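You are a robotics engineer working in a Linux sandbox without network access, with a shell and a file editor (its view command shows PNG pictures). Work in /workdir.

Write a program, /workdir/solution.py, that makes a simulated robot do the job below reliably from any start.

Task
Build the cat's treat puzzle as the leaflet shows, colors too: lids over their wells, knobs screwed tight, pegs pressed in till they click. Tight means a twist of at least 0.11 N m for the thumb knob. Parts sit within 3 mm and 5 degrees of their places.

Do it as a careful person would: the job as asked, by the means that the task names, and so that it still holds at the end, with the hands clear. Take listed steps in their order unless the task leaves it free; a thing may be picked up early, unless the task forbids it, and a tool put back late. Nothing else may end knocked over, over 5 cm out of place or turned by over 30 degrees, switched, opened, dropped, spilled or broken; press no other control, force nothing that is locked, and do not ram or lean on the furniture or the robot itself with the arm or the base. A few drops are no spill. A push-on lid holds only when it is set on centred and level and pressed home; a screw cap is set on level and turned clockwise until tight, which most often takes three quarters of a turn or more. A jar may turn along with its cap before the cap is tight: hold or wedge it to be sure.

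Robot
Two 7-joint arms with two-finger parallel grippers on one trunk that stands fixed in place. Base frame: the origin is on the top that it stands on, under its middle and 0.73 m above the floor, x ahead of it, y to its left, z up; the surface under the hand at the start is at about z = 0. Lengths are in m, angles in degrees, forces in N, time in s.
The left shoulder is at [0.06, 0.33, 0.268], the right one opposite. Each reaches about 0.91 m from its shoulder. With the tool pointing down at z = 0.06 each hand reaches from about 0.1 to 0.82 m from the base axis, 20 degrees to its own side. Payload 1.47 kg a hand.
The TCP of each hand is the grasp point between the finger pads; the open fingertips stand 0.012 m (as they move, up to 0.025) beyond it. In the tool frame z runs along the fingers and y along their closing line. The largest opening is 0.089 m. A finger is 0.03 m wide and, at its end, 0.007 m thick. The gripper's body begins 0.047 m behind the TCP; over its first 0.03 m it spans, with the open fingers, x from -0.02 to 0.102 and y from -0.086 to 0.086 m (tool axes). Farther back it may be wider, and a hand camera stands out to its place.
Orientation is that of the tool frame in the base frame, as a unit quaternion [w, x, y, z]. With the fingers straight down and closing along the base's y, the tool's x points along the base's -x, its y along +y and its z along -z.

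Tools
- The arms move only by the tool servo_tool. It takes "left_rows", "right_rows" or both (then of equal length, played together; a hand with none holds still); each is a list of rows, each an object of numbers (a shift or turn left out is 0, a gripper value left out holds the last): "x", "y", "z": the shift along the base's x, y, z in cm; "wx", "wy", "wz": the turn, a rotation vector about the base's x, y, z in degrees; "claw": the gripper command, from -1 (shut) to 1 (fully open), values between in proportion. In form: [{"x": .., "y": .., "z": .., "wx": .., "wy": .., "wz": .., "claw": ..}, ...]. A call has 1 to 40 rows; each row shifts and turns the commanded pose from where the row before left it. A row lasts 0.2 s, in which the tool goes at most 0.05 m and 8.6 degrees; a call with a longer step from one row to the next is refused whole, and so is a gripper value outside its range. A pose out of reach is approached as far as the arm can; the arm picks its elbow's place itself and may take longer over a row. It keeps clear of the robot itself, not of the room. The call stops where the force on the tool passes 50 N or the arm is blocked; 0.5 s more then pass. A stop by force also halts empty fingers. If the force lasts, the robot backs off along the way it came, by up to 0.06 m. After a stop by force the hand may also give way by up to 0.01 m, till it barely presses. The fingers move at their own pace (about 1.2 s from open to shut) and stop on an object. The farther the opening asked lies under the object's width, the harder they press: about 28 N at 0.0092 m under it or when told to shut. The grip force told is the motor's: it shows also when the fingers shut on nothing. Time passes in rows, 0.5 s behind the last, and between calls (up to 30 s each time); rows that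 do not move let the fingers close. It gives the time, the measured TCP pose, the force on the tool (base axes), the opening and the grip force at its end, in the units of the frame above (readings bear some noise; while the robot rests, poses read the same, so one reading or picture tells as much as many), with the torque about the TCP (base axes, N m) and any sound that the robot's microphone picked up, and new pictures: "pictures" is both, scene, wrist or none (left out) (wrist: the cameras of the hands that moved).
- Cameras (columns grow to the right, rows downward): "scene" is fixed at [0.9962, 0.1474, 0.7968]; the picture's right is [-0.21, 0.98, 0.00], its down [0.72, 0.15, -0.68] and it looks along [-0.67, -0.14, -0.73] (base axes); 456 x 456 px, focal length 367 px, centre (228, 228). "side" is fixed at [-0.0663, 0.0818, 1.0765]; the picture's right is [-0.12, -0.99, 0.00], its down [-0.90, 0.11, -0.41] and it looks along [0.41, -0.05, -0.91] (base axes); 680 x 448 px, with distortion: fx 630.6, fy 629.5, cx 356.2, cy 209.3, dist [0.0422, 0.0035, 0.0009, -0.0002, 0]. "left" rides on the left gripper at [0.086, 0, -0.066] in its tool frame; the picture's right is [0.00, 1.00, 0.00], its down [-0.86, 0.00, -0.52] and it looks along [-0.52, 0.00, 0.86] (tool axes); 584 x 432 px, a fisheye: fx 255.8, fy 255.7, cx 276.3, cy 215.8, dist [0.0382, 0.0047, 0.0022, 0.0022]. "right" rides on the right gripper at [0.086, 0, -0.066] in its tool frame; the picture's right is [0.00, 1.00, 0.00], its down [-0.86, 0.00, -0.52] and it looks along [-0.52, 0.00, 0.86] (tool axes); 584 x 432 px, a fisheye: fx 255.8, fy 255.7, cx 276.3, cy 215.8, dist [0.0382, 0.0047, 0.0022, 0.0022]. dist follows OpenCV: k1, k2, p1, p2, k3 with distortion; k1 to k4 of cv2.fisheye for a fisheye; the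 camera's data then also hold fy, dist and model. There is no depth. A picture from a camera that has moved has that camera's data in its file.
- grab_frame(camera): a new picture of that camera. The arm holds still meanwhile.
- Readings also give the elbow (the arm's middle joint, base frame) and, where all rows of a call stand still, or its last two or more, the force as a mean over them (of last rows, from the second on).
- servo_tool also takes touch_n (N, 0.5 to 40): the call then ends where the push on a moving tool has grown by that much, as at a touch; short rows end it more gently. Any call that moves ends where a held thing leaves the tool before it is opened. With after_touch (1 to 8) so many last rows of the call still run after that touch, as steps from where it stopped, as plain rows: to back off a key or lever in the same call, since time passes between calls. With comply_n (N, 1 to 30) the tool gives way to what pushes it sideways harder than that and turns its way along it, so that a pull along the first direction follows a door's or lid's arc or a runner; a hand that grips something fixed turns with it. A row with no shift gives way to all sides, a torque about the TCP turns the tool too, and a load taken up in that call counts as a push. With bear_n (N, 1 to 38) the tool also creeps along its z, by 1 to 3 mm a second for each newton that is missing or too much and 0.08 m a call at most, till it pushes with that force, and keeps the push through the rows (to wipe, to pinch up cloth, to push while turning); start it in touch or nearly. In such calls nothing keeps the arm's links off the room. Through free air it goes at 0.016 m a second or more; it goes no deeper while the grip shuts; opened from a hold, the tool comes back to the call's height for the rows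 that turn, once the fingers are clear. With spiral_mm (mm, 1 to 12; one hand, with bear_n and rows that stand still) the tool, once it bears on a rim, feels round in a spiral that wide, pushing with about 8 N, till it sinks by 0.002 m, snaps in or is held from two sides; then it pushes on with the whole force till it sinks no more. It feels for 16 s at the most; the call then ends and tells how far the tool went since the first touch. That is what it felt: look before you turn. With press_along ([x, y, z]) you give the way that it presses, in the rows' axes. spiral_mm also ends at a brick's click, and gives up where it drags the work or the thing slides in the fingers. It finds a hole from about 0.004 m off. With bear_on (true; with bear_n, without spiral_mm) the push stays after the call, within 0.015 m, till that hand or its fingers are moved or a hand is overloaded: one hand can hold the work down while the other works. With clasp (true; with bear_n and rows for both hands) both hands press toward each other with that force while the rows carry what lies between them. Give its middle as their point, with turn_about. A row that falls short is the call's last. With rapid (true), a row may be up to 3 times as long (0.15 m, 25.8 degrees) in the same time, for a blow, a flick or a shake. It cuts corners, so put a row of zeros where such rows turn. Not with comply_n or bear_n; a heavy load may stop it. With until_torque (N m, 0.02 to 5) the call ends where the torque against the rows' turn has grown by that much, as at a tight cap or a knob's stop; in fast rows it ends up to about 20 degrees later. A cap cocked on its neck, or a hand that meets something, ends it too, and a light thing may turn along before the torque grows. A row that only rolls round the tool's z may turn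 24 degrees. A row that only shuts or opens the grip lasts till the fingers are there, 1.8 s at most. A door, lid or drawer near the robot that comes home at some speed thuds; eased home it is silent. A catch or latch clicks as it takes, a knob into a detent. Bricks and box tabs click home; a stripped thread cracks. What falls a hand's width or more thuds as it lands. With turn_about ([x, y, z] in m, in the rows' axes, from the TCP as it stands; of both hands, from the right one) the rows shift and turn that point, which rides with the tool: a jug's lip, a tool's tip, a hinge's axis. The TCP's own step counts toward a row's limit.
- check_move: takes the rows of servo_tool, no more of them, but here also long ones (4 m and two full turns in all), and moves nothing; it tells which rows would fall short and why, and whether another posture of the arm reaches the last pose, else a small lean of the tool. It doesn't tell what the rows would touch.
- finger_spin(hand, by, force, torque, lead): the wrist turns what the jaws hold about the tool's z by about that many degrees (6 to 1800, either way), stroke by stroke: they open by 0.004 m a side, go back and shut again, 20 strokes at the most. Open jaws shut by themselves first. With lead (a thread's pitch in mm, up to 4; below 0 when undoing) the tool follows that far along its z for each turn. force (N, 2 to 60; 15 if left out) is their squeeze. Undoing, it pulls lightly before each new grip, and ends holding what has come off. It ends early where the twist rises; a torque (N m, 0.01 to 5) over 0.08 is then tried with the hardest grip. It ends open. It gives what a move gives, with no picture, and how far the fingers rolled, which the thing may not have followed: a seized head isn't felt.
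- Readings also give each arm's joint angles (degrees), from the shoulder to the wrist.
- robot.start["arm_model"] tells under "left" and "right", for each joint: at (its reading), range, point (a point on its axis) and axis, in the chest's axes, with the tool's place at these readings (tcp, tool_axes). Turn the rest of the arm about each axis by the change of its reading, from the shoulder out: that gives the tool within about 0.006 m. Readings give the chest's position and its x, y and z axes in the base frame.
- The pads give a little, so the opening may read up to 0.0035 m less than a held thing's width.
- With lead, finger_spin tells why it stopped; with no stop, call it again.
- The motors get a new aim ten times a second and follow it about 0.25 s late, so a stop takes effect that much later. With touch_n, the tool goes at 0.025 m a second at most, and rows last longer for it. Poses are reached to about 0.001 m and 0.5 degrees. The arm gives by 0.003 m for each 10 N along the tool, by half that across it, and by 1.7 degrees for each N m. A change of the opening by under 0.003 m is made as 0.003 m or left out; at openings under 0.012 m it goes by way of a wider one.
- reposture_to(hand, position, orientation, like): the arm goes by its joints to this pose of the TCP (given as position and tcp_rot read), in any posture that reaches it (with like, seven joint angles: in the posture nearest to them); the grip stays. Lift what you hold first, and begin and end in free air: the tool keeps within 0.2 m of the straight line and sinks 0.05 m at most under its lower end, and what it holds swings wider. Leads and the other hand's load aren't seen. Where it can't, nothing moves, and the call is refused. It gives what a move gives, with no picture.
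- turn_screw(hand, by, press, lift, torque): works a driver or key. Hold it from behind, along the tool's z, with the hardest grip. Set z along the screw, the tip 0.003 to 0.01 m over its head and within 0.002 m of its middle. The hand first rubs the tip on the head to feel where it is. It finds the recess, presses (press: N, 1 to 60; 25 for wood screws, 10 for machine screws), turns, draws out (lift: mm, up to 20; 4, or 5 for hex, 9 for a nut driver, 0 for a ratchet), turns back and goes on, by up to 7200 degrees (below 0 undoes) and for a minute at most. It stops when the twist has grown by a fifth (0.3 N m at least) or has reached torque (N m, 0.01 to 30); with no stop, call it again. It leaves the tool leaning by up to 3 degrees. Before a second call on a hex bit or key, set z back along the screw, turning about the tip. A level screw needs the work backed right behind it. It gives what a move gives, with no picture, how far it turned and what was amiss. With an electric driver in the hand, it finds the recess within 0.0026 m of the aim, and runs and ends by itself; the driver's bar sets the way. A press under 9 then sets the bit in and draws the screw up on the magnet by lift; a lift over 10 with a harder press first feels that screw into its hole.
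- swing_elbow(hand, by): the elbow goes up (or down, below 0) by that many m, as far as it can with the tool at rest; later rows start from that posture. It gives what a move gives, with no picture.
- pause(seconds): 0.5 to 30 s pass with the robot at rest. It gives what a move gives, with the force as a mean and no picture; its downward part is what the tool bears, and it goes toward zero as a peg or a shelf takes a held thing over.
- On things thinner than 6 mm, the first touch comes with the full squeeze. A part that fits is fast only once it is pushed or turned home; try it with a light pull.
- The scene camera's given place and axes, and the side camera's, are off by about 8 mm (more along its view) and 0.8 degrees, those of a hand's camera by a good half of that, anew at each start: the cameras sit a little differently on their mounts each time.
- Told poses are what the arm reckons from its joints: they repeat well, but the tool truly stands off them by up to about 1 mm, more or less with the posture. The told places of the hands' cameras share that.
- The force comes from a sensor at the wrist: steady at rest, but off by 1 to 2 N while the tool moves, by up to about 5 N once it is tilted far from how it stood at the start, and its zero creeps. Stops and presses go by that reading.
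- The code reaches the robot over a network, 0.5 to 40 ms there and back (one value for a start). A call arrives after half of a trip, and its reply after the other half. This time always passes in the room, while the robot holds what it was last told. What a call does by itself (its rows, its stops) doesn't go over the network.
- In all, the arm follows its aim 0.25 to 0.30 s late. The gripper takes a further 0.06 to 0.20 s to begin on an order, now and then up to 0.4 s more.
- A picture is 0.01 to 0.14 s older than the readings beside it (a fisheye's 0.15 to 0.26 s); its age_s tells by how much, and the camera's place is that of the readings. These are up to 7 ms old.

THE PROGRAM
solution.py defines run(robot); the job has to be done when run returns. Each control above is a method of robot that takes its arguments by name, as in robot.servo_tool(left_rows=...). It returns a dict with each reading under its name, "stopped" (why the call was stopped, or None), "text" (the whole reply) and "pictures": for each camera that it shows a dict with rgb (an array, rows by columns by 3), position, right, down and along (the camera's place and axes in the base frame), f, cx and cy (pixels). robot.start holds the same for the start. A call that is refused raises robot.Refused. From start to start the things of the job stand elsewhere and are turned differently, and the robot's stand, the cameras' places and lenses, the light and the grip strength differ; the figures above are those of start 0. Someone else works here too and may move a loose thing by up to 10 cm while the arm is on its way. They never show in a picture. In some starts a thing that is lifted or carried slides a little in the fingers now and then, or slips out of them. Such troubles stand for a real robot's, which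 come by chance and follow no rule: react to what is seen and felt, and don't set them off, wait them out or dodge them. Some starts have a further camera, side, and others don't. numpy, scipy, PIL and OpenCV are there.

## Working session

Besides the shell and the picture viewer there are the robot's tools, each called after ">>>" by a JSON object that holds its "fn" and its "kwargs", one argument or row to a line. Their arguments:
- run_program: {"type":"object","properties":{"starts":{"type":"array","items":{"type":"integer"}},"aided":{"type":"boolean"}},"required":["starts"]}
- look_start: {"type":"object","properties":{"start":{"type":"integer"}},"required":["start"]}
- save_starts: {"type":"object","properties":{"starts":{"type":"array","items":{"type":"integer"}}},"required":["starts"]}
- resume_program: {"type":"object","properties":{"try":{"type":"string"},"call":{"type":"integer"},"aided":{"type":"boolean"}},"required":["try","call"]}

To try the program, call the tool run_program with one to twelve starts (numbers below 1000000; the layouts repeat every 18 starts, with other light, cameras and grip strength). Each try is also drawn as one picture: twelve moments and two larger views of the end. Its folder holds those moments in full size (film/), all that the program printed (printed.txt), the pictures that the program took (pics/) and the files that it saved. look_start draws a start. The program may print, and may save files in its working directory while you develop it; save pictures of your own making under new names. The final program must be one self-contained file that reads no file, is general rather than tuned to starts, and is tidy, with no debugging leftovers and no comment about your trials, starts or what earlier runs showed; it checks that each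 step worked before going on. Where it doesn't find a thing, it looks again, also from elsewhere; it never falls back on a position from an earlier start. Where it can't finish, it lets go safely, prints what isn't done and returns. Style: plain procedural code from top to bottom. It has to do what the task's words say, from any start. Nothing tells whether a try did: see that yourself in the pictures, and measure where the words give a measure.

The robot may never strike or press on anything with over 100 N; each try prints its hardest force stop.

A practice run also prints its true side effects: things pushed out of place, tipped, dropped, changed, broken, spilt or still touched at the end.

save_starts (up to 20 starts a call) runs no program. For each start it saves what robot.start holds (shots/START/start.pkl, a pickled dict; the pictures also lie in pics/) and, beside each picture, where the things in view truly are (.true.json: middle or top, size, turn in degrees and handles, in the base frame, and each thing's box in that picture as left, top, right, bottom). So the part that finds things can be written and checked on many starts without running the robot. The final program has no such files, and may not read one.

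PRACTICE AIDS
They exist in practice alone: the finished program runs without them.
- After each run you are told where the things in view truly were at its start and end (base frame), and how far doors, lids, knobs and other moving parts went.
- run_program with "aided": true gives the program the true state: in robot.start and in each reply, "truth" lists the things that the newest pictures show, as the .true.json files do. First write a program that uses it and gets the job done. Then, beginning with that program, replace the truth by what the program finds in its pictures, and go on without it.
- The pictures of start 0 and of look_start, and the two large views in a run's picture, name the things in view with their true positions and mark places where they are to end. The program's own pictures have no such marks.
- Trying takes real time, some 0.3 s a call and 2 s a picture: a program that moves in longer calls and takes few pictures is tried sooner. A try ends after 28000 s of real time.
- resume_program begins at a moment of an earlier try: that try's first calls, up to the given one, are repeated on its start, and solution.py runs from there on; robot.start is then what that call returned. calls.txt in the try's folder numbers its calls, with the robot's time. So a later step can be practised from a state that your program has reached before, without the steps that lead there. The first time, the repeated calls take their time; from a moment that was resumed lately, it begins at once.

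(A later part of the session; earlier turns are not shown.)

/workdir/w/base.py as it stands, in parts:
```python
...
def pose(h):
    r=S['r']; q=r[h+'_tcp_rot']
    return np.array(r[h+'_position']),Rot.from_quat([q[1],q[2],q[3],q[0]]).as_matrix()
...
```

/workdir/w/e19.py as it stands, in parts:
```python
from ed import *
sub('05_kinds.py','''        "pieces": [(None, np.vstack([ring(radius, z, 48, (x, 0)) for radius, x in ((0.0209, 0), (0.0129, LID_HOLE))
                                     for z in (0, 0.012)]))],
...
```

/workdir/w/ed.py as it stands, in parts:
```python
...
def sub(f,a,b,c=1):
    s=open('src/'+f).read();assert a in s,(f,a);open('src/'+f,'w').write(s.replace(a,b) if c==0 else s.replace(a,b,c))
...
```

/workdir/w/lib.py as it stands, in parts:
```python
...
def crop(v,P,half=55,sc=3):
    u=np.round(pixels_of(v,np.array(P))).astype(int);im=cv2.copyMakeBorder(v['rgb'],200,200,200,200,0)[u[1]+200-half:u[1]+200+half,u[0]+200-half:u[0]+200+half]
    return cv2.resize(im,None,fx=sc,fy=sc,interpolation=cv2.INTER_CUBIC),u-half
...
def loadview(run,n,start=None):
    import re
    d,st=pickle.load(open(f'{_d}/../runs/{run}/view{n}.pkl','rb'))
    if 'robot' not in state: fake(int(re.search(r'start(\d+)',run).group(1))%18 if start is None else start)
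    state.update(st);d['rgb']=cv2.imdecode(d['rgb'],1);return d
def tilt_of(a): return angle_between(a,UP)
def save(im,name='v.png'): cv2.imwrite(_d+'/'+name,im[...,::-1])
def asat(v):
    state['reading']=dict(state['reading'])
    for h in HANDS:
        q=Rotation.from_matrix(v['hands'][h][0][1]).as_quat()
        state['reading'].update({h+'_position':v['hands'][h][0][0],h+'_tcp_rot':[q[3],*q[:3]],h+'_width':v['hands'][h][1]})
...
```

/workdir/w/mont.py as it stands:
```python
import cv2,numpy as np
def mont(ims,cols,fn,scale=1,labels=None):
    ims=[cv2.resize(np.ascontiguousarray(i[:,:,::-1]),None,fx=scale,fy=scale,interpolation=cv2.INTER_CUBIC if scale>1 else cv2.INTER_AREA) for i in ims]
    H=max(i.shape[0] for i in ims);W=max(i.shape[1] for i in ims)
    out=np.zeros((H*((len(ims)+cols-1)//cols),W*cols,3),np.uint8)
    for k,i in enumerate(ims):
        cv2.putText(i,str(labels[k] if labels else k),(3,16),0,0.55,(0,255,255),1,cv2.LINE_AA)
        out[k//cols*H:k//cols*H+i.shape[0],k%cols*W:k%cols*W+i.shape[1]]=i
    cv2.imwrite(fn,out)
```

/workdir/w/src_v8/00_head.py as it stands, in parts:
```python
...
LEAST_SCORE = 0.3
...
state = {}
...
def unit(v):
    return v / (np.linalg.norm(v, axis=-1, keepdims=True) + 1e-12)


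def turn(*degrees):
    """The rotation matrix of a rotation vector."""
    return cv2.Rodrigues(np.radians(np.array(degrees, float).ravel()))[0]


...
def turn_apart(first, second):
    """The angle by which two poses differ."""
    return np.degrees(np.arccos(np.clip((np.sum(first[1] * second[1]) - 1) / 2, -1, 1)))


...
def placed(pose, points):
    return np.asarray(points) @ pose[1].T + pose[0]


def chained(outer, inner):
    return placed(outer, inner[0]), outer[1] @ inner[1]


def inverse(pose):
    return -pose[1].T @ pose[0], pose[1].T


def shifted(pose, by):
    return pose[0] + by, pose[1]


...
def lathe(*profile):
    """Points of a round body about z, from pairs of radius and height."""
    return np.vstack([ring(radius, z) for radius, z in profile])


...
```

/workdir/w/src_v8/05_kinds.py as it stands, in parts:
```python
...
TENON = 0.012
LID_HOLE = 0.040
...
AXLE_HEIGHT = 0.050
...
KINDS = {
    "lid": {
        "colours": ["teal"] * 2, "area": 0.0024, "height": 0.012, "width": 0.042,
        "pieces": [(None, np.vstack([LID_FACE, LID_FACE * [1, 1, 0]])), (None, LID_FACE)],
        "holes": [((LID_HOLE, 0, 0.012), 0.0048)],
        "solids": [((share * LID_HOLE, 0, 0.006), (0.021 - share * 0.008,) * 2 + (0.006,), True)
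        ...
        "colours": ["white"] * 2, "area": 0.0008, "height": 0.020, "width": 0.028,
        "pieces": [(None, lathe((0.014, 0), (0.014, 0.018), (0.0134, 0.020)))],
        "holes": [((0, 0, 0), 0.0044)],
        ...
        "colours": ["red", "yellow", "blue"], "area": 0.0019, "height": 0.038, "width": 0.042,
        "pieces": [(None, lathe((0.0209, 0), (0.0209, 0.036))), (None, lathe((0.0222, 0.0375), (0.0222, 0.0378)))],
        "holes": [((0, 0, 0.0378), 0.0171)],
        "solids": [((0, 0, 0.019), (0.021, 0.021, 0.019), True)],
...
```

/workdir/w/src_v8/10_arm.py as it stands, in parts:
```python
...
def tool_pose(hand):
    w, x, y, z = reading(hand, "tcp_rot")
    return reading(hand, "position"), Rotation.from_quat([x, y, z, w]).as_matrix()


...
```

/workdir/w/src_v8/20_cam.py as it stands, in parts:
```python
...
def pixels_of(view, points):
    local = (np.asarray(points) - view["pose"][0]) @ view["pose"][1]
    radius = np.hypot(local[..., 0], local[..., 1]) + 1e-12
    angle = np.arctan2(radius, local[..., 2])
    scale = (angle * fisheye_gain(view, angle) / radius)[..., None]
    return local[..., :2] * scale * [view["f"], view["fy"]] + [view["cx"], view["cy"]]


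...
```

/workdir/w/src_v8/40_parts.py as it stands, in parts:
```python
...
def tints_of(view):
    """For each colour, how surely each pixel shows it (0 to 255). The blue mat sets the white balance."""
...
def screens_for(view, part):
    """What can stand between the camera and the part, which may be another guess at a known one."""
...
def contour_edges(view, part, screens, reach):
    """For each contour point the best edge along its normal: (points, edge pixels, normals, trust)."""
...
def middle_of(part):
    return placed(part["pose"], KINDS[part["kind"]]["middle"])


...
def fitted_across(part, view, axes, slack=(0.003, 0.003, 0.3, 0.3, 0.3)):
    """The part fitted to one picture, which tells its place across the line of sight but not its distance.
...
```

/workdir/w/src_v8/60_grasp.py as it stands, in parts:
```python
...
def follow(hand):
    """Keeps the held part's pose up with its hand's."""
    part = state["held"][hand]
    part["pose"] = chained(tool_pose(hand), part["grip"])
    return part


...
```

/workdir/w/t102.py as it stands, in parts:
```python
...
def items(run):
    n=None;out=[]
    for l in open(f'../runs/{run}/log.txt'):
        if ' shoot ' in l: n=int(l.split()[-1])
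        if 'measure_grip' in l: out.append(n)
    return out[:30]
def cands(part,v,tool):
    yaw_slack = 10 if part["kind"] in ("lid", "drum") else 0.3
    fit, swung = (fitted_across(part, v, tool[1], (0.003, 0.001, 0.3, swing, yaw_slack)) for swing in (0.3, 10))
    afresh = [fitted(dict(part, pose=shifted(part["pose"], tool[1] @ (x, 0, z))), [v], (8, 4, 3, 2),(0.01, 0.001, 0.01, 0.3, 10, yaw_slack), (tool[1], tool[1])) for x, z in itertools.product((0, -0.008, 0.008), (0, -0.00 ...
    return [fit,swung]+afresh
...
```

```bash
cd /workdir/w && cat > t103.py <<'EOF'
from lib import *
import sys
D=pickle.load(open(sys.argv[1],'rb'))
def old_rule(d):
    part,tool=d['part'],d['tool'];fit,swung,*afresh=d['fits'];far=max(afresh,key=score_of)
    if far["score"] > max(LEAST_SCORE, afresh[0]["score"] + 0.07, swung["score"] + 0.07): return 'far',far['pose']
    if swung["score"] > max(LEAST_SCORE, fit["score"] + 0.06) and 3 < turn_apart(fit["pose"], swung["pose"]) < 15: return 'swung',swung['pose']
    if fit["score"] > LEAST_SCORE:
        moved, sight = middle_of(fit) - middle_of(part), middle_of(fit) - d['cam'][0]
        slide = moved - sight * (moved @ tool[1][:, 0]) / (sight @ tool[1][:, 0])
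        return 'fit',shifted(fit["pose"], slide - moved if slide[2] < -0.002 else -moved / 2)[0:2]
    return 'keep',part['pose']
def err(d,pose):
    p=dict(d['part'],pose=pose);e=(middle_of(p)-d['t']['centre'])@d['tool'][1]*1000
    a=tilt_of(pose[1][:,2]);t=d['t']['tilt'];dt=min(abs(a-t),abs(180-a-t))
    return e,dt
if __name__=='__main__':
  for d in D:
    e0,t0=err(d,d['part']['pose']);how,pose=old_rule(d);e,dt=err(d,pose)
    fit,swung,*afresh=d['fits'];far=max(afresh,key=score_of);ef,tf=err(d,far['pose'])
    if np.abs(e0).max()>2.5 or t0>3.5 or np.abs(e).max()>2.5 or dt>3.5 or far['score']>swung['score']+0.12:
        print(f"{d['run'][:3]}/{d['run'][9:]:4s} {d['n']:3d} {d['part']['colour'][:3]} {d['part']['kind'][-4:]:4s} was{e0[[0,2]].round()} {t0:2.0f} | {fit['score']:.2f} {swung['score']:.2f} {afresh[0]['score']:.2f} {far['score']:.2f} far{ef[[0,2]].round()} {tf:2.0f} | {how:5s}{e[[0,2]].round()} {dt:2.0f}")
EOF
python3 t103.py inhand0.pkl | sed 's/\. / /g; s/\.\]/]/g; s/  */ /g' > t103.out; wc -l t103.out; head -130 t103.out
```

```text
97 t103.out
013/1 40 whi knob was[ 0 -0] 0 | 0.39 0.46 0.55 0.55 far[-1 1] 2 | swung[ 0 -0] 7
013/1 85 gre peg was[1 0] 0 | 0.48 0.50 0.63 0.63 far[-3 5] 3 | fit [1 0] 0
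013/10 55 yel cup was[ 2 -3] 1 | 0.46 0.46 0.50 0.50 far[ 0 -1] 0 | fit [ 2 -3] 1
013/10 74 ora peg was[-3 11] 27 | 0.43 0.46 0.46 0.46 far[-3 11] 26 | fit [-3 11] 27
013/10 84 ora peg was[-2 1] 0 | 0.34 0.34 0.35 0.35 far[-5 3] 1 | fit [-3 1] 0
013/10 86 ora peg was[ 0 -2] 0 | 0.31 0.39 0.42 0.42 far[-2 2] 0 | swung[ 1 -2] 4
013/2 33 whi knob was[ 1 -1] 4 | 0.34 0.36 0.43 0.44 far[-2 1] 0 | fit [ 1 -1] 4
013/2 82 gre peg was[-3 1] 4 | 0.54 0.63 0.62 0.63 far[-1 0] 0 | swung[-2 2] 1
013/4 88 gre peg was[-9 2] 1 | 0.33 0.33 0.35 0.36 far[-7 3] 2 | fit [-9 2] 1
013/4 90 gre peg was[-9 2] 0 | 0.32 0.32 0.34 0.36 far[-8 2] 3 | fit [-9 2] 0
013/4 92 gre peg was[-0 8] 0 | 0.19 0.18 0.22 0.22 far[-3 9] 1 | keep [-0 8] 0
013/4 144 whi drum was[-1 3] 0 | 0.52 0.52 0.54 0.54 far[-1 1] 0 | fit [-1 2] 0
013/6 55 yel cup was[-0 0] 0 | 0.37 0.45 0.47 0.48 far[-2 1] 3 | swung[-1 -0] 7
013/6 100 bro post was[-2 4] 0 | 0.43 0.45 0.44 0.48 far[-3 1] 2 | fit [-2 4] 0
013/8 34 whi knob was[ 1 -2] 6 | 0.27 0.29 0.39 0.39 far[-2 2] 2 | keep [ 1 -2] 6
013/8 126 whi drum was[-0 1] 9 | 0.29 0.42 0.42 0.43 far[ 1 -2] 6 | swung[-1 1] 2
015/11 89 gre peg was[-0 -0] 0 | 0.43 0.41 0.53 0.54 far[-3 3] 2 | fit [-0 -0] 0
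015/14 60 blu cup was[-0 -1] 0 | 0.29 0.36 0.35 0.37 far[-0 3] 3 | swung[2 1] 4
015/14 61 blu cup was[2 2] 5 | 0.38 0.38 0.40 0.40 far[-1 3] 4 | fit [2 2] 5
015/900 79 yel cup was[0 0] 0 | 0.40 0.48 0.52 0.53 far[-2 1] 2 | swung[-1 -1] 7
015/900 81 yel cup was[ 1 -2] 7 | 0.36 0.37 0.39 0.53 far[-0 0] 1 | far [-0 0] 1
015/900 121 gre peg was[ 0 -1] 1 | 0.41 0.42 0.57 0.58 far[-5 7] 1 | fit [-0 -1] 1
015/900 135 bro post was[ -2 -11] 0 | 0.36 0.36 0.36 0.48 far[-3 1] 2 | far [-3 1] 2
015/900 136 bro post was[-2 -9] 2 | 0.37 0.37 0.37 0.47 far[-3 1] 1 | far [-3 1] 1
015/900 152 whi drum was[ 1 -3] 0 | 0.50 0.54 0.64 0.64 far[-1 1] 0 | fit [ 1 -3] 0
015/902 64 red cup was[-0 16] 4 | 0.15 0.15 0.15 0.35 far[0 3] 3 | far [0 3] 3
015/902 65 red cup was[-1 15] 4 | 0.16 0.16 0.16 0.41 far[-2 -0] 3 | far [-2 -0] 3
015/902 66 red cup was[-0 16] 4 | 0.09 0.09 0.10 0.38 far[-1 0] 3 | far [-1 0] 3
015/902 67 red cup was[-0 16] 4 | 0.12 0.12 0.12 0.34 far[4 0] 3 | far [4 0] 3
015/902 68 red cup was[-1 16] 4 | 0.11 0.10 0.11 0.38 far[-1 0] 4 | far [-1 0] 4
015/902 72 red cup was[-1 12] 2 | 0.17 0.17 0.18 0.50 far[ 1 -0] 1 | far [ 1 -0] 1
015/902 73 red cup was[-1 12] 2 | 0.20 0.20 0.20 0.48 far[-0 0] 1 | far [-0 0] 1
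015/902 74 red cup was[-1 11] 2 | 0.13 0.13 0.13 0.48 far[ 1 -1] 0 | far [ 1 -1] 0
015/902 75 red cup was[-1 12] 2 | 0.17 0.18 0.19 0.49 far[ 1 -0] 1 | far [ 1 -0] 1
015/902 76 red cup was[ 0 12] 2 | 0.11 0.10 0.14 0.35 far[2 1] 1 | far [2 1] 1
015/902 77 red cup was[-0 12] 2 | 0.16 0.15 0.15 0.48 far[ 1 -0] 1 | far [ 1 -0] 1
015/902 78 red cup was[-0 11] 2 | 0.21 0.21 0.22 0.38 far[-0 -1] 2 | far [-0 -1] 2
015/902 82 red cup was[-1 13] 2 | 0.12 0.11 0.13 0.49 far[-0 0] 1 | far [-0 0] 1
015/902 83 red cup was[-0 12] 2 | 0.17 0.18 0.20 0.47 far[ 0 -0] 1 | far [ 0 -0] 1
015/902 84 red cup was[ 1 12] 2 | 0.09 0.11 0.12 0.36 far[ 4 -2] 1 | far [ 4 -2] 1
015/902 85 red cup was[ 1 11] 1 | 0.15 0.15 0.16 0.49 far[ 2 -1] 1 | far [ 2 -1] 1
015/902 86 red cup was[ 0 12] 1 | 0.13 0.12 0.13 0.44 far[ 1 -0] 1 | far [ 1 -0] 1
015/902 90 red cup was[-1 11] 1 | 0.19 0.18 0.20 0.47 far[ 0 -1] 1 | far [ 0 -1] 1
015/902 91 red cup was[-1 11] 2 | 0.19 0.18 0.21 0.47 far[ 0 -0] 1 | far [ 0 -0] 1
015/902 95 red cup was[-1 10] 1 | 0.19 0.17 0.19 0.49 far[ 0 -1] 1 | far [ 0 -1] 1
015/902 96 red cup was[-1 10] 1 | 0.19 0.19 0.20 0.50 far[-0 -0] 1 | far [-0 -0] 1
017/1107 50 yel cup was[-1 -1] 0 | 0.41 0.49 0.50 0.51 far[-2 1] 1 | swung[-1 -1] 6
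017/1107 52 yel cup was[-1 -1] 6 | 0.34 0.51 0.52 0.52 far[-0 1] 2 | swung[ 0 -0] 1
017/1405 62 whi knob was[ 2 -1] 65 | 0.27 0.28 0.28 0.29 far[-2 5] 63 | keep [ 2 -1] 65
017/1405 63 whi knob was[-1 1] 87 | 0.19 0.19 0.18 0.22 far[-9 12] 87 | keep [-1 1] 87
017/1405 64 whi knob was[-1 1] 87 | 0.21 0.21 0.20 0.22 far[-3 6] 82 | keep [-1 1] 87
017/1405 76 whi knob was[0 0] 1 | 0.35 0.36 0.40 0.52 far[-3 7] 12 | far [-3 7] 12
017/1405 77 whi knob was[-3 6] 13 | 0.52 0.51 0.52 0.53 far[-4 7] 13 | fit [-3 6] 13
017/1410 49 whi knob was[1 0] 0 | 0.41 0.40 0.57 0.58 far[-2 4] 3 | fit [1 0] 0
017/1410 50 whi knob was[-2 -3] 27 | 0.37 0.39 0.42 0.45 far[-1 0] 24 | fit [-1 -2] 27
018/1205 26 bro post was[0 7] 1 | 0.34 0.38 0.38 0.39 far[-1 0] 0 | fit [-2 6] 0
018/1403 84 yel cup was[-1 -1] 0 | 0.40 0.46 0.47 0.47 far[-3 1] 3 | swung[-1 -1] 6
018/1405 66 red cup was[ 0 -0] 0 | 0.39 0.48 0.52 0.52 far[-2 0] 3 | swung[-1 -1] 7
018/1405 68 red cup was[-1 -1] 6 | 0.33 0.35 0.39 0.49 far[-0 -1] 0 | far [-0 -1] 0
018/1410 70 red cup was[-1 -0] 0 | 0.41 0.50 0.54 0.54 far[-2 1] 4 | swung[-1 -0] 7
018/1410 72 red cup was[-1 -1] 7 | 0.34 0.35 0.35 0.47 far[ 2 -1] 0 | far [ 2 -1] 0
018/1410 85 blu cup was[-0 1] 0 | 0.26 0.37 0.36 0.37 far[-0 3] 3 | swung[1 2] 4
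018/1501 22 tea lid was[-1 -1] 2 | 0.51 0.65 0.70 0.70 far[-1 2] 1 | fit [-1 3] 2
018/1501 23 tea lid was[-1 3] 2 | 0.65 0.67 0.68 0.68 far[-1 1] 1 | fit [-2 2] 2
019/1212 113 whi drum was[-4 1] 10 | 0.33 0.45 0.48 0.54 far[1 2] 1 | swung[-1 3] 2
019/1212 114 whi drum was[-2 3] 1 | 0.47 0.47 0.54 0.55 far[0 2] 0 | fit [-2 3] 1
021/1511 67 ora peg was[-2 -1] 4 | 0.30 0.37 0.40 0.40 far[-3 2] 2 | swung[-1 0] 0
023/13 34 whi knob was[ 1 -1] 1 | 0.48 0.54 0.60 0.61 far[-2 1] 0 | swung[ 1 -1] 6
023/13 35 whi knob was[ 1 -1] 6 | 0.38 0.38 0.38 0.38 far[ 2 -2] 4 | fit [ 1 -1] 6
023/13 79 ora peg was[ 2 -1] 4 | 0.49 0.48 0.57 0.58 far[-0 1] 1 | fit [ 2 -2] 4
023/13 81 ora peg was[-0 -2] 4 | 0.38 0.45 0.47 0.47 far[ 0 -0] 1 | swung[ 1 -1] 2
023/26 22 tea lid was[ 0 -3] 0 | 0.63 0.63 0.66 0.66 far[-1 -2] 0 | fit [ 0 -3] 0
023/26 37 whi knob was[-0 -3] 0 | 0.41 0.44 0.51 0.51 far[-2 -1] 1 | fit [-0 -3] 0
023/4 99 whi drum was[ 4 -11] 2 | 0.18 0.17 0.20 0.37 far[-1 1] 1 | far [-1 1] 1
023/8 84 gre peg was[ 0 -1] 0 | 0.53 0.56 0.68 0.69 far[-3 3] 2 | fit [ 0 -1] 0
029/1237 22 bro post was[ 1 -13] 2 | 0.30 0.34 0.34 0.48 far[-2 0] 1 | far [-2 0] 1
029/1237 23 bro post was[ -1 -14] 2 | 0.32 0.31 0.33 0.55 far[-3 1] 3 | far [-3 1] 3
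029/1237 24 bro post was[-3 1] 3 | 0.52 0.51 0.52 0.52 far[-3 3] 0 | fit [-3 1] 3
029/1237 25 bro post was[-1 4] 1 | 0.50 0.51 0.51 0.51 far[-2 3] 0 | fit [-2 4] 1
029/1237 41 bro post was[ 1 -2] 0 | 0.39 0.43 0.59 0.59 far[-1 1] 0 | fit [ 1 -2] 0
029/8 121 bro post was[ -1 -17] 0 | 0.29 0.30 0.31 0.48 far[-1 1] 1 | far [-1 1] 1
045/2020 187 tea lid was[-0 1] 4 | 0.42 0.42 0.46 0.46 far[-1 2] 3 | fit [-0 1] 4
045/2020 1001 gre peg was[-0 -1] 0 | 0.38 0.39 0.52 0.52 far[-3 4] 2 | fit [ 0 -0] 0
045/3255 41 whi knob was[ 0 -1] 0 | 0.34 0.40 0.43 0.44 far[-2 2] 1 | swung[ 0 -1] 6
045/3255 42 whi knob was[-0 -0] 5 | 0.32 0.31 0.34 0.41 far[-10 6] 4 | fit [-0 -0] 5
048/2026 25 tea lid was[-5 -3] 10 | 0.21 0.22 0.58 0.58 far[-1 1] 0 | keep [-5 -3] 10
048/2026 109 bro post was[ -1 -12] 1 | 0.35 0.36 0.39 0.59 far[-1 4] 1 | far [-1 4] 1
048/2026 110 bro post was[-1 4] 2 | 0.52 0.54 0.54 0.54 far[-2 3] 0 | fit [-1 4] 2
048/2029 55 red cup was[-1 -0] 0 | 0.18 0.23 0.27 0.34 far[-16 14] 4 | far [-16 14] 4
048/2029 56 red cup was[-15 13] 4 | 0.28 0.28 0.28 0.44 far[-20 16] 1 | far [-20 16] 1
048/2029 57 red cup was[-21 17] 0 | 0.42 0.43 0.43 0.43 far[-21 17] 0 | fit [-21 17] 0
048/2029 65 red cup was[ 0 -0] 0 | 0.20 0.23 0.23 0.34 far[-16 14] 5 | far [-16 14] 5
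048/2029 66 red cup was[-16 14] 5 | 0.29 0.29 0.29 0.45 far[-21 17] 1 | far [-21 17] 1
048/2029 67 red cup was[-21 17] 1 | 0.40 0.40 0.41 0.41 far[-20 17] 1 | fit [-21 17] 1
048/2029 77 red cup was[-1 -0] 0 | 0.18 0.23 0.24 0.34 far[-14 13] 4 | far [-14 13] 4
048/2029 78 red cup was[-14 13] 4 | 0.30 0.30 0.29 0.45 far[-21 17] 0 | far [-21 17] 0
048/2029 79 red cup was[-21 17] 1 | 0.43 0.42 0.43 0.43 far[-21 17] 1 | fit [-21 17] 1
```

```bash
cd /workdir/w && cat > t104.py <<'EOF'
from lib import *
import sys
tiles=[]
for s in sys.argv[1:]:
    run,n=s.split(':');v=loadview(run,int(n));asat(v);h=v['hand'];part=follow(h);tool=tool_pose(h)
    fit=fitted_across(part, v, tool[1], (0.003, 0.001, 0.3, 0.3, 0.3))
    raw,off=crop(v,middle_of(part),70,3);raw=(255*(raw/255)**0.7).astype(np.uint8)
    im=raw.copy()
    P,E,N,T=contour_edges(v,fit,screens_for(v,fit),4)
    uv=pixels_of(v,placed(fit['pose'],P))
    for u,e,t in zip(uv,E,T):
        a=tuple(int(x) for x in np.round(((u-off+.5)*3-.5)));b=tuple(int(x) for x in np.round(((e-off+.5)*3-.5)))
        cv2.circle(im,a,1,(0,255,0),-1)
        if t>0.15: cv2.circle(im,b,1,(255,0,255),-1)
    tiles.append(np.vstack([raw,im]))
save(np.hstack(tiles),'v104.png')
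EOF
python3 t104.py 013_start6:55 018_start1405:66 018_start1410:85 023_start13:34
```

```text
(no output)
```

View /workdir/w/v104.png

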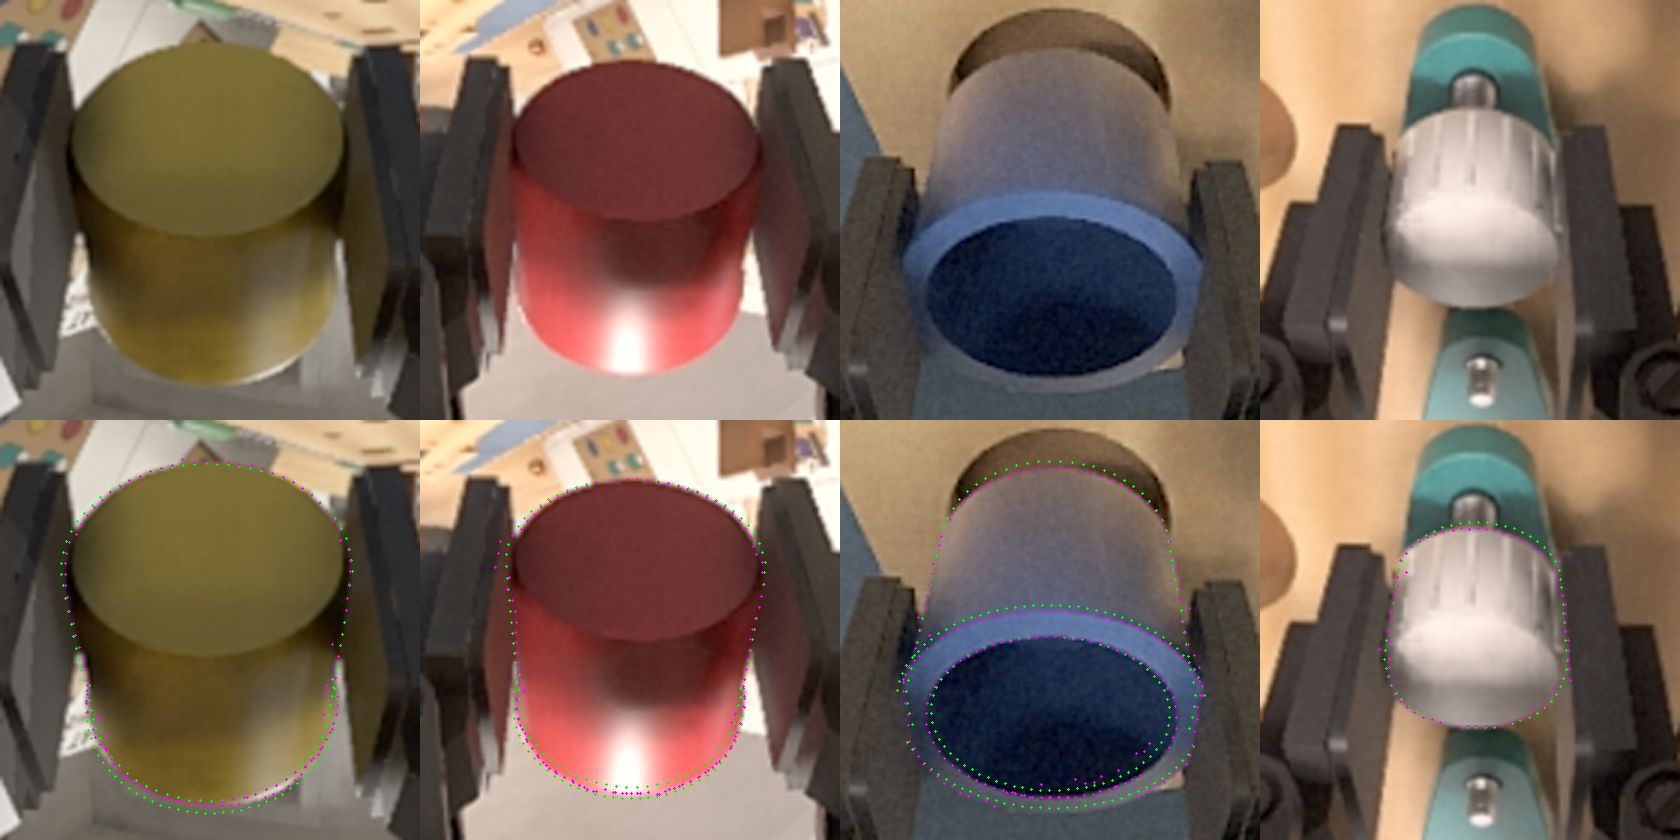

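```bash
cd /workdir/w && cat > t105.py <<'EOF'
from lib import *
import sys
from t103 import err
which=sys.argv[2]
D=[d for d in pickle.load(open(sys.argv[1],'rb')) if which in d['part']['kind'] and '2020' not in d['run']]
D=[d for d in D if np.abs(err(d,d['part']['pose'])[0]).max()<1.6 and err(d,d['part']['pose'])[1]<2.1]
rng=np.random.default_rng(0)
side=[d for d in D if d['part']['pose'][1][2,2]<0.9];up=[d for d in D if d['part']['pose'][1][2,2]>=0.9]
D=list(rng.permutation(side)[:14])+list(rng.permutation(up)[:30])
S=[]
for d in D:
    v=loadview(d['run'],d['n']);asat(v);p=dict(follow(v['hand']));tints_of(v)
    sight=unit(middle_of(p)-v['pose'][0]);p['pose']=shifted(p['pose'],sight*((np.array(d['t']['centre'])-middle_of(p))@sight)*0.5)
    S.append((v,p,dict(state),d['tool']))
def setcup(q):
    K=KINDS['cup'];K['pieces']=[(None,lathe((q[0],q[6]),(q[1],0.036))),(None,lathe((q[2],q[3]-0.0003),(q[2],q[3])))];K['holes']=[((0,0,q[5]),q[4])]
def setknob(q):
    KINDS['knob']['pieces']=[(None,lathe((q[0],q[1]),(q[2],q[3]),(q[4],q[5])))]
def setpeg(q):
    for k,L in(('short peg',0.05),('tall peg',0.067)):
        L=L+q[1];c=q[2]
        head=[(q[0]-c+c*np.cos(a),L-c+c*np.sin(a)) for a in np.radians([0,22,45,68,90])]
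        KINDS[k]['pieces']=[(None,lathe((q[0],q[3]),*head)),('wood',lathe((q[4]-0.001,q[5]),(q[4],0.0015),(q[4],TENON)))]
setq,q={'cup':(setcup,[.0209,.0209,.0222,.0378,.0171,.0378,0]),'knob':(setknob,[.014,0,.014,.018,.0134,.02]),'peg':(setpeg,[.009,0,.007,.012,.006,0])}[which]
q=np.array(q)
def ev(q):
    setq(q);out=[]
    for v,p,st,tool in S:
        state.update(st);out.append(fitted_across(p,v,tool[1],(0.003,0.001,0.3,0.3,0.3))['score'])
    return np.mean(out)
best=ev(q);print(len(side),len(up),round(best,3),q*1000)
for step in(0.0005,0.0005,0.0002):
    for k in range(len(q)):
        for s in(1,-1):
            while True:
                r=q.copy();r[k]+=s*step;e=ev(r)
                if e>best+0.001: best,q=e,r
                else: break
    print(round(best,3),q*1000,flush=True)
EOF
export OMP_NUM_THREADS=1 OPENBLAS_NUM_THREADS=1; (python3 t105.py inhand0.pkl cup > c.out 2>&1 &) ; python3 t105.py inhand0.pkl knob; python3 t105.py inhand0.pkl peg; sleep 5; cat c.out
```

```text
0 100 0.373 [14.   0.  14.  18.  13.4 20. ]
0.499 [11.   0.  13.  18.  13.4 20. ]
0.499 [11.   0.  13.  18.  13.4 20. ]
0.504 [11.   0.  13.  18.  13.2 20.2]
150 151 0.447 [ 9.  0.  7. 12.  6.  0.]
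0.453 [ 9.  -0.5  7.  12.   6.   0. ]
0.453 [ 9.  -0.5  7.  12.   6.   0. ]
0.472 [ 8.8 -0.1  7.  12.   5.8  0. ]
9 131 0.435 [20.9 20.9 22.2 37.8 17.1 37.8  0. ]
0.621 [19.4 19.9 22.2 37.3 17.6 37.3  0. ]
0.621 [19.4 19.9 22.2 37.3 17.6 37.3  0. ]
0.637 [19.4 19.9 22.2 37.3 17.8 37.3  0. ]
```

```bash
cd /workdir/w && sed -e "s/\['score'\])$/['evidence'])/" -e "s/^which=sys.argv\[2\]/which=sys.argv[2];import lib;lib.LEAST_SCORE=0/" -e "s/best+0.001/best*1.003/" t105.py > t106.py && grep -n "evidence" t106.py; export OMP_NUM_THREADS=1 OPENBLAS_NUM_THREADS=1; (python3 t106.py inhand0.pkl cup > c.out 2>&1 &) ; python3 t106.py inhand0.pkl knob; python3 t106.py inhand0.pkl peg; sleep 5; cat c.out
```

```text
29:        state.update(st);out.append(fitted_across(p,v,tool[1],(0.003,0.001,0.3,0.3,0.3))['evidence'])
0 100 30.591 [14.   0.  14.  18.  13.4 20. ]
33.974 [13.5  0.5 13.5 18.  13.4 20. ]
33.974 [13.5  0.5 13.5 18.  13.4 20. ]
34.338 [13.7  0.5 13.5 18.  13.4 20. ]
150 151 41.248 [ 9.  0.  7. 12.  6.  0.]
41.248 [ 9.  0.  7. 12.  6.  0.]
41.248 [ 9.  0.  7. 12.  6.  0.]
42.86 [ 8.8  0.2  6.8 12.   5.8  0. ]
9 131 89.387 [20.9 20.9 22.2 37.8 17.1 37.8  0. ]
112.333 [20.4 21.4 21.7 38.3 17.6 38.3  0.5]
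112.333 [20.4 21.4 21.7 38.3 17.6 38.3  0.5]
113.338 [20.4 21.4 21.9 38.3 17.6 38.3  0.5]
```

```bash
cd /workdir/w && export OMP_NUM_THREADS=1 OPENBLAS_NUM_THREADS=1; cat > e32.py <<'EOF'
from ed import *
sub('05_kinds.py',"lathe((0.0209, 0), (0.0209, 0.036))), (None, lathe((0.0222, 0.0375), (0.0222, 0.0378)))","lathe((0.0205, 0), (0.0211, 0.036))), (None, lathe((0.0218, 0.0375), (0.0218, 0.0378)))")
sub('05_kinds.py',"((0, 0, 0.0378), 0.0171)","((0, 0, 0.0378), 0.0176)")
sub('05_kinds.py',"lathe((0.014, 0), (0.014, 0.018), (0.0134, 0.020))","lathe((0.0137, 0), (0.0137, 0.018), (0.0134, 0.020))")
EOF
python3 e32.py && python3 t102.py inhand1.pkl | tail -3; python3 t103.py inhand1.pkl | sed 's/\. / /g; s/\.\]/]/g; s/  */ /g' | grep -E "cup|knob" | grep -v "015/902"; cat t100.py | head -50
```

```text
959
013/10 55 yel cup was[ 2 -3] 1 | 0.52 0.54 0.56 0.56 far[ 1 -1] 0 | fit [ 2 -3] 1
013/2 33 whi knob was[ 1 -1] 4 | 0.37 0.40 0.43 0.43 far[-1 1] 0 | fit [ 1 -1] 4
013/8 34 whi knob was[ 1 -2] 6 | 0.31 0.35 0.39 0.40 far[-1 1] 4 | fit [ 2 -1] 6
015/14 61 blu cup was[2 2] 5 | 0.42 0.41 0.41 0.42 far[1 2] 5 | fit [1 2] 5
015/900 81 yel cup was[ 1 -2] 7 | 0.38 0.43 0.43 0.58 far[ 0 -0] 0 | far [ 0 -0] 0
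017/1107 52 yel cup was[-1 -1] 6 | 0.38 0.60 0.60 0.60 far[ 0 -0] 1 | swung[ 0 -0] 1
017/1405 62 whi knob was[ 2 -1] 65 | 0.26 0.28 0.29 0.29 far[-1 4] 65 | keep [ 2 -1] 65
017/1405 63 whi knob was[-1 1] 87 | 0.20 0.20 0.23 0.24 far[-9 12] 86 | keep [-1 1] 87
017/1405 64 whi knob was[-1 1] 87 | 0.20 0.20 0.23 0.24 far[-8 12] 87 | keep [-1 1] 87
017/1405 76 whi knob was[0 0] 1 | 0.36 0.39 0.41 0.52 far[-1 5] 12 | far [-1 5] 12
017/1405 77 whi knob was[-3 6] 13 | 0.51 0.51 0.52 0.53 far[-2 5] 12 | fit [-3 6] 13
017/1410 50 whi knob was[-2 -3] 27 | 0.37 0.42 0.43 0.45 far[-0 -2] 24 | fit [-1 -2] 27
018/1405 68 red cup was[-1 -1] 6 | 0.35 0.40 0.40 0.57 far[-2 1] 0 | far [-2 1] 0
018/1410 72 red cup was[-1 -1] 7 | 0.38 0.40 0.41 0.58 far[ 0 -0] 0 | far [ 0 -0] 0
023/13 34 whi knob was[ 1 -1] 1 | 0.49 0.56 0.60 0.60 far[-0 0] 2 | swung[ 1 -1] 5
023/13 35 whi knob was[ 1 -1] 6 | 0.35 0.36 0.37 0.38 far[ 4 -4] 2 | fit [ 1 -1] 6
023/26 37 whi knob was[-0 -3] 0 | 0.46 0.49 0.50 0.50 far[-1 -1] 1 | fit [-0 -3] 0
045/3255 42 whi knob was[-0 -0] 5 | 0.36 0.36 0.34 0.39 far[-8 5] 4 | fit [-0 -0] 5
048/2029 55 red cup was[-1 -0] 0 | 0.24 0.25 0.27 0.34 far[-15 13] 4 | far [-15 13] 4
048/2029 56 red cup was[-15 13] 4 | 0.27 0.41 0.44 0.44 far[-19 15] 1 | swung[-15 12] 3
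048/2029 57 red cup was[-21 17] 0 | 0.38 0.39 0.42 0.42 far[-19 15] 0 | fit [-21 17] 0
048/2029 65 red cup was[ 0 -0] 0 | 0.25 0.26 0.26 0.34 far[-17 11] 3 | far [-17 11] 3
048/2029 66 red cup was[-16 14] 5 | 0.28 0.42 0.43 0.44 far[-19 15] 1 | swung[-17 13] 2
048/2029 67 red cup was[-21 17] 1 | 0.35 0.37 0.40 0.41 far[-18 15] 1 | fit [-21 17] 1
048/2029 77 red cup was[-1 -0] 0 | 0.18 0.25 0.26 0.33 far[-14 13] 4 | far [-14 13] 4
048/2029 78 red cup was[-14 13] 4 | 0.29 0.29 0.29 0.45 far[-19 16] 0 | far [-19 16] 0
048/2029 79 red cup was[-21 17] 1 | 0.38 0.40 0.43 0.44 far[-18 15] 1 | fit [-21 17] 1
from sets import *
import sys,copy
def gained(v,g):
    v={k:x for k,x in v.items() if k not in('tints','glare','soft','burnt')}
    v['rgb']=np.clip(v['rgb'].astype(np.float32)*g,0,255).round().astype(np.uint8);return v
def err(p,T):
    c=[t for t in T if NAMES.get(t['name'])==p['kind']]
    return min([np.linalg.norm(middle_of(p)-t['centre']) for t in c]+[1])
def one(run,g):
    t0=time.time()
    V=[loadview(run,n) for n in range(18)];asat(V[-1])
    T={(t['name'],tuple(t['centre'])):t for v in V for t in v['truth']}.values()
    V=[gained(mounted(v,state['mount'][v['hand']]),g) for k,v in enumerate(V) if k in(0,2,4,5,6,7,8,9,11,13,15,16,17)]+[gained(loadview(run,18),g)]
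    state['parts']=[];take_stock(V)
    good=[p for p in state['parts'] if err(p,T)<0.005]
    miss=[k for k in KINDS for _ in range(len(KINDS[k]['colours'])-sum(p['kind']==k for p in good))]
    out=f"{run} g{g} survey {len(good)} false {len(state['parts'])-len(good)} miss {miss}"
    ok=0;bad=[];E=[];n=0;bal=copy.deepcopy(state['balance'])
    for what,k,mid,ns in pairs(run)[:40]:
        if what!='pick': continue
        W=[gained(loadview(run,m),g) for m in ns[::-1]][::-1];asat(W[0]);state['balance']=bal
        p,t=true_part(W[0],k,mid)
        if p is None or np.linalg.norm(middle_of(p)-t['centre'])>0.005: continue
        n+=1;state['lost at']=None
        confirmed(p,W[:1]);confirmed(p,W)
        if p.get('doubted'): bad.append(k)
        else: ok+=1;E.append(err(p,W[1]['truth']));bad+=['other']*(state['lost at'] is not None)
    print(out,f"| confirmed {ok}/{n} maxerr {max(E+[0])*1000:.1f} {bad} {time.time()-t0:.0f}s",flush=True)
for a in sys.argv[1:]:
    run,gs=a.split(':')
    for g in gs.split(','): one(run,float(g))
```

```bash
cd /workdir/w && export OMP_NUM_THREADS=1 OPENBLAS_NUM_THREADS=1; cat > t107.py <<'EOF'
from lib import *
from t102 import cands
from t103 import err
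from multiprocessing import Pool
import sys
D=[d for d in pickle.load(open('inhand1.pkl','rb')) if '2020' not in d['run'] and d['tool'][1][2,2]<-0.95]
D=[d for d in D if np.abs(err(d,d['part']['pose'])[0]).max()<1.6 and err(d,d['part']['pose'])[1]<2.1]
def one(k):
    cv2.setNumThreads(1);rng=np.random.default_rng(k);d=D[k%len(D)]
    v=loadview(d['run'],d['n']);asat(v);p=follow(v['hand']);tool=d['tool'];true=p['pose']
    top={'lid':0.006,'knob':0.008}.get(p['kind'],0.016)
    s=tool[1]@[rng.normal(0,0.002),0,rng.uniform(0.002,top)]
    R=turn(tool[1][:,1]*(rng.random()<0.5)*rng.uniform(-11,11))
    p['pose']=(tool[0]+R@(true[0]-s-tool[0]),R@true[1]);p['grip']=chained(inverse(tool),p['pose'])
    return dict(d,part=dict(p),true=true,fits=cands(p,v,tool))
if __name__=='__main__':
    with Pool(2) as p: out=p.map(one,range(len(D)),8)
    pickle.dump(out,open('slid.pkl','wb'));print(len(out))
EOF
time python3 t107.py
cat > t108.py <<'EOF'
from lib import *
from t103 import err,old_rule
import collections
def rest(d):
    return old_rule(dict(d,fits=d['fits'][:2]+[dict(d['fits'][1],score=0)]))
def rule(lam,mode,big=0.2):
    def f(d):
        part,tool=d['part'],d['tool'];fit,swung,*afresh=d['fits']
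        mv=lambda g:middle_of(g)-middle_of(part)
        m=lambda g:g['score']-lam*abs(mv(g)@tool[1][:,0])
        far=max(afresh,key=m);sight=unit(middle_of(part)-d['cam'][0])
        if mode=='old': ok=m(far)>max(LEAST_SCORE,m(afresh[0])+0.07,swung['score']+0.07)
        if mode=='cap': ok=m(far)>max(LEAST_SCORE,min(m(afresh[0])+0.07,swung['score']+big),swung['score']+0.07)
        if mode=='across': ok=m(far)>max(LEAST_SCORE,swung['score']+0.07) and np.linalg.norm(np.cross(mv(far),sight))>big
        if mode=='plain': ok=m(far)>max(LEAST_SCORE,swung['score']+big)
        return ('far',far['pose']) if ok else rest(d)
    return f
RULES={'old':old_rule,'old10':rule(10,'old'),'cap10':rule(10,'cap'),'cap10/.15':rule(10,'cap',.15),'across10':rule(10,'across',.003),'across10/2':rule(10,'across',.002),'across5':rule(5,'across',.003),'across15':rule(15,'across',.003),'plain.07':rule(10,'plain',.07),'plain.1':rule(10,'plain',.1),'plain.14':rule(10,'plain',.14),'plain20.07':rule(20,'plain',.07),'plain20.04':rule(20,'plain',.04)}
FOOT={'lid':(LID_HOLE,0,0),'drum':(0,0,AXLE_HEIGHT)}
def miss(d,pose,true):
    f=FOOT.get(d['part']['kind'],(0,0,0));e=(placed(pose,f)-placed(true,f))*1000
    return np.hypot(*e[:2]),abs(e[2]),turn_apart(pose,true)
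if __name__=='__main__':
  A=[d for d in pickle.load(open('inhand1.pkl','rb')) if np.abs(err(d,d['part']['pose'])[0]).max()<1.6 and err(d,d['part']['pose'])[1]<2.1]
  for d in A: d['true']=d['part']['pose']
  B=pickle.load(open('slid.pkl','rb'))
  for name,r in RULES.items():
    s=f'{name:11s}'
    for S in(A,B):
        E=np.array([miss(d,r(d)[1],d['true']) for d in S])
        s+=f" | n{len(S)} xy>2:{(E[:,0]>2).sum():3d} xy>4:{(E[:,0]>4).sum():3d} z>4:{(E[:,1]>4).sum():3d} a>5:{(E[:,2]>5).sum():3d}"
    print(s)
EOF
python3 t108.py
```

```text
Traceback (most recent call last):
  File "/workdir/w/t107.py", line 3, in <module>
    from t103 import err
  File "/workdir/w/t103.py", line 3, in <module>
    D=pickle.load(open(sys.argv[1],'rb'))
                       ~~~~~~~~^^^
IndexError: list index out of range

real	0m0.457s
user	0m0.382s
sys	0m0.064s
Traceback (most recent call last):
  File "/workdir/w/t108.py", line 2, in <module>
    from t103 import err,old_rule
  File "/workdir/w/t103.py", line 3, in <module>
    D=pickle.load(open(sys.argv[1],'rb'))
                       ~~~~~~~~^^^
IndexError: list index out of range
```

```bash
cd /workdir/w && export OMP_NUM_THREADS=1 OPENBLAS_NUM_THREADS=1; sed -i "s/^D=pickle.load(open(sys.argv\[1\],'rb'))/D=pickle.load(open(sys.argv[1],'rb')) if __name__=='__main__' else []/" t103.py; time python3 t107.py && python3 t108.py
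```

```text
630
old         | n822 xy>2:  4 xy>4:  4 z>4:  3 a>5:  3 | n630 xy>2:160 xy>4: 55 z>4:116 a>5: 64
old10       | n822 xy>2:  1 xy>4:  1 z>4:  0 a>5:  3 | n630 xy>2:156 xy>4: 58 z>4:125 a>5: 68
cap10       | n822 xy>2:  1 xy>4:  1 z>4:  0 a>5:  3 | n630 xy>2:144 xy>4: 54 z>4:106 a>5: 60
cap10/.15   | n822 xy>2:  1 xy>4:  1 z>4:  0 a>5:  3 | n630 xy>2:131 xy>4: 48 z>4: 93 a>5: 53
across10    | n822 xy>2:  0 xy>4:  0 z>4:  0 a>5:  2 | n630 xy>2:149 xy>4: 55 z>4: 99 a>5: 65
across10/2  | n822 xy>2:  0 xy>4:  0 z>4:  0 a>5:  2 | n630 xy>2:133 xy>4: 48 z>4: 85 a>5: 51
across5     | n822 xy>2:  0 xy>4:  0 z>4:  0 a>5:  2 | n630 xy>2:151 xy>4: 50 z>4: 90 a>5: 63
across15    | n822 xy>2:  0 xy>4:  0 z>4:  0 a>5:  2 | n630 xy>2:149 xy>4: 58 z>4:106 a>5: 67
plain.07    | n822 xy>2:  7 xy>4:  2 z>4:  6 a>5:  3 | n630 xy>2:102 xy>4: 30 z>4: 65 a>5: 37
plain.1     | n822 xy>2:  2 xy>4:  2 z>4:  1 a>5:  3 | n630 xy>2:117 xy>4: 38 z>4: 90 a>5: 45
plain.14    | n822 xy>2:  0 xy>4:  0 z>4:  0 a>5:  2 | n630 xy>2:130 xy>4: 49 z>4:114 a>5: 57
plain20.07  | n822 xy>2:  2 xy>4:  2 z>4:  1 a>5:  3 | n630 xy>2:124 xy>4: 50 z>4: 86 a>5: 50
plain20.04  | n822 xy>2:  6 xy>4:  2 z>4:  5 a>5:  3 | n630 xy>2:114 xy>4: 44 z>4: 64 a>5: 42
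real	2m15.162s
user	4m13.748s
sys	0m6.810s
```

```bash
cd /workdir/w && export OMP_NUM_THREADS=1 OPENBLAS_NUM_THREADS=1; cat > t109.py <<'EOF'
from t108 import *
A=[d for d in pickle.load(open('inhand1.pkl','rb')) if np.abs(err(d,d['part']['pose'])[0]).max()<1.6 and err(d,d['part']['pose'])[1]<2.1]
for d in A: d['true']=d['part']['pose']
B=pickle.load(open('slid.pkl','rb'))
def asslide(d,fit,lim):
    part,tool=d['part'],d['tool']
    moved, sight = middle_of(fit) - middle_of(part), middle_of(fit) - d['cam'][0]
    return moved,moved - sight * (moved @ tool[1][:, 0]) / (sight @ tool[1][:, 0])
def rule2(lam,gain,lim):
    def f(d):
        part,tool=d['part'],d['tool'];fit,swung,*afresh=d['fits']
        m=lambda g:g['score']-lam*abs((middle_of(g)-middle_of(part))@tool[1][:,0])
        far=max(afresh,key=m)
        if m(far)>max(LEAST_SCORE,swung['score']+gain): return 'far',far['pose']
        if swung["score"] > max(LEAST_SCORE, fit["score"] + 0.06) and 3 < turn_apart(fit["pose"], swung["pose"]) < 15:
            anchor=inverse(part['pose']);anchor=placed(anchor,tool[0])
            moved=placed(swung['pose'],anchor)-tool[0];sight=middle_of(swung)-d['cam'][0]
            slide=moved - sight * (moved @ tool[1][:, 0]) / (sight @ tool[1][:, 0])
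            return 'swung',shifted(swung['pose'],(slide-moved)*(slide[2]<-lim))
        return rest(d)
    return f
for name,r in {'plain.1':rule(10,'plain',.1),'r2.1':rule2(10,.1,.002),'r2.08':rule2(10,.08,.002),'r2.1/4':rule2(10,.1,.004)}.items():
    print(name)
    for S in(A,B):
        C=collections.defaultdict(list)
        for d in S:
            how,pose=r(d);C[how].append(miss(d,pose,d['true']));C['k'+d['part']['kind'][-4:]].append(miss(d,pose,d['true']));C['all'].append(miss(d,pose,d['true']))
        print('  ',' '.join(f"{k}:{len(E)}/{(np.array(E)[:,0]>2).sum()}/{(np.array(E)[:,0]>4).sum()}" for k,E in sorted(C.items())))
EOF
python3 t109.py
```

```text
plain.1
   all:822/2/2 far:2/2/2 fit:798/0/0 k peg:307/1/1 kcup:143/0/0 kdrum:79/0/0 keep:21/0/0 kknob:100/1/1 klid:102/0/0 kpost:91/0/0 swung:1/0/0
   all:630/117/38 far:403/35/5 fit:139/43/9 k peg:151/24/8 kcup:131/11/7 kdrum:69/2/1 keep:45/23/14 kknob:96/24/5 klid:102/19/2 kpost:81/37/15 swung:43/16/10
r2.1
   all:822/2/2 far:2/2/2 fit:798/0/0 k peg:307/1/1 kcup:143/0/0 kdrum:79/0/0 keep:21/0/0 kknob:100/1/1 klid:102/0/0 kpost:91/0/0 swung:1/0/0
   all:630/126/37 far:403/35/5 fit:139/43/9 k peg:151/29/7 kcup:131/11/6 kdrum:69/3/1 keep:45/23/14 kknob:96/24/5 klid:102/22/3 kpost:81/37/15 swung:43/25/9
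r2.08
   all:822/5/2 far:8/5/2 fit:792/0/0 k peg:307/4/1 kcup:143/0/0 kdrum:79/0/0 keep:21/0/0 kknob:100/1/1 klid:102/0/0 kpost:91/0/0 swung:1/0/0
   all:630/113/33 far:451/40/6 fit:105/32/8 k peg:151/27/7 kcup:131/10/5 kdrum:69/2/0 keep:37/19/11 kknob:96/21/4 klid:102/19/3 kpost:81/34/14 swung:37/22/8
r2.1/4
   all:822/2/2 far:2/2/2 fit:798/0/0 k peg:307/1/1 kcup:143/0/0 kdrum:79/0/0 keep:21/0/0 kknob:100/1/1 klid:102/0/0 kpost:91/0/0 swung:1/0/0
   all:630/127/39 far:403/35/5 fit:139/43/9 k peg:151/29/8 kcup:131/11/7 kdrum:69/3/1 keep:45/23/14 kknob:96/24/5 klid:102/23/3 kpost:81/37/15 swung:43/26/11
```

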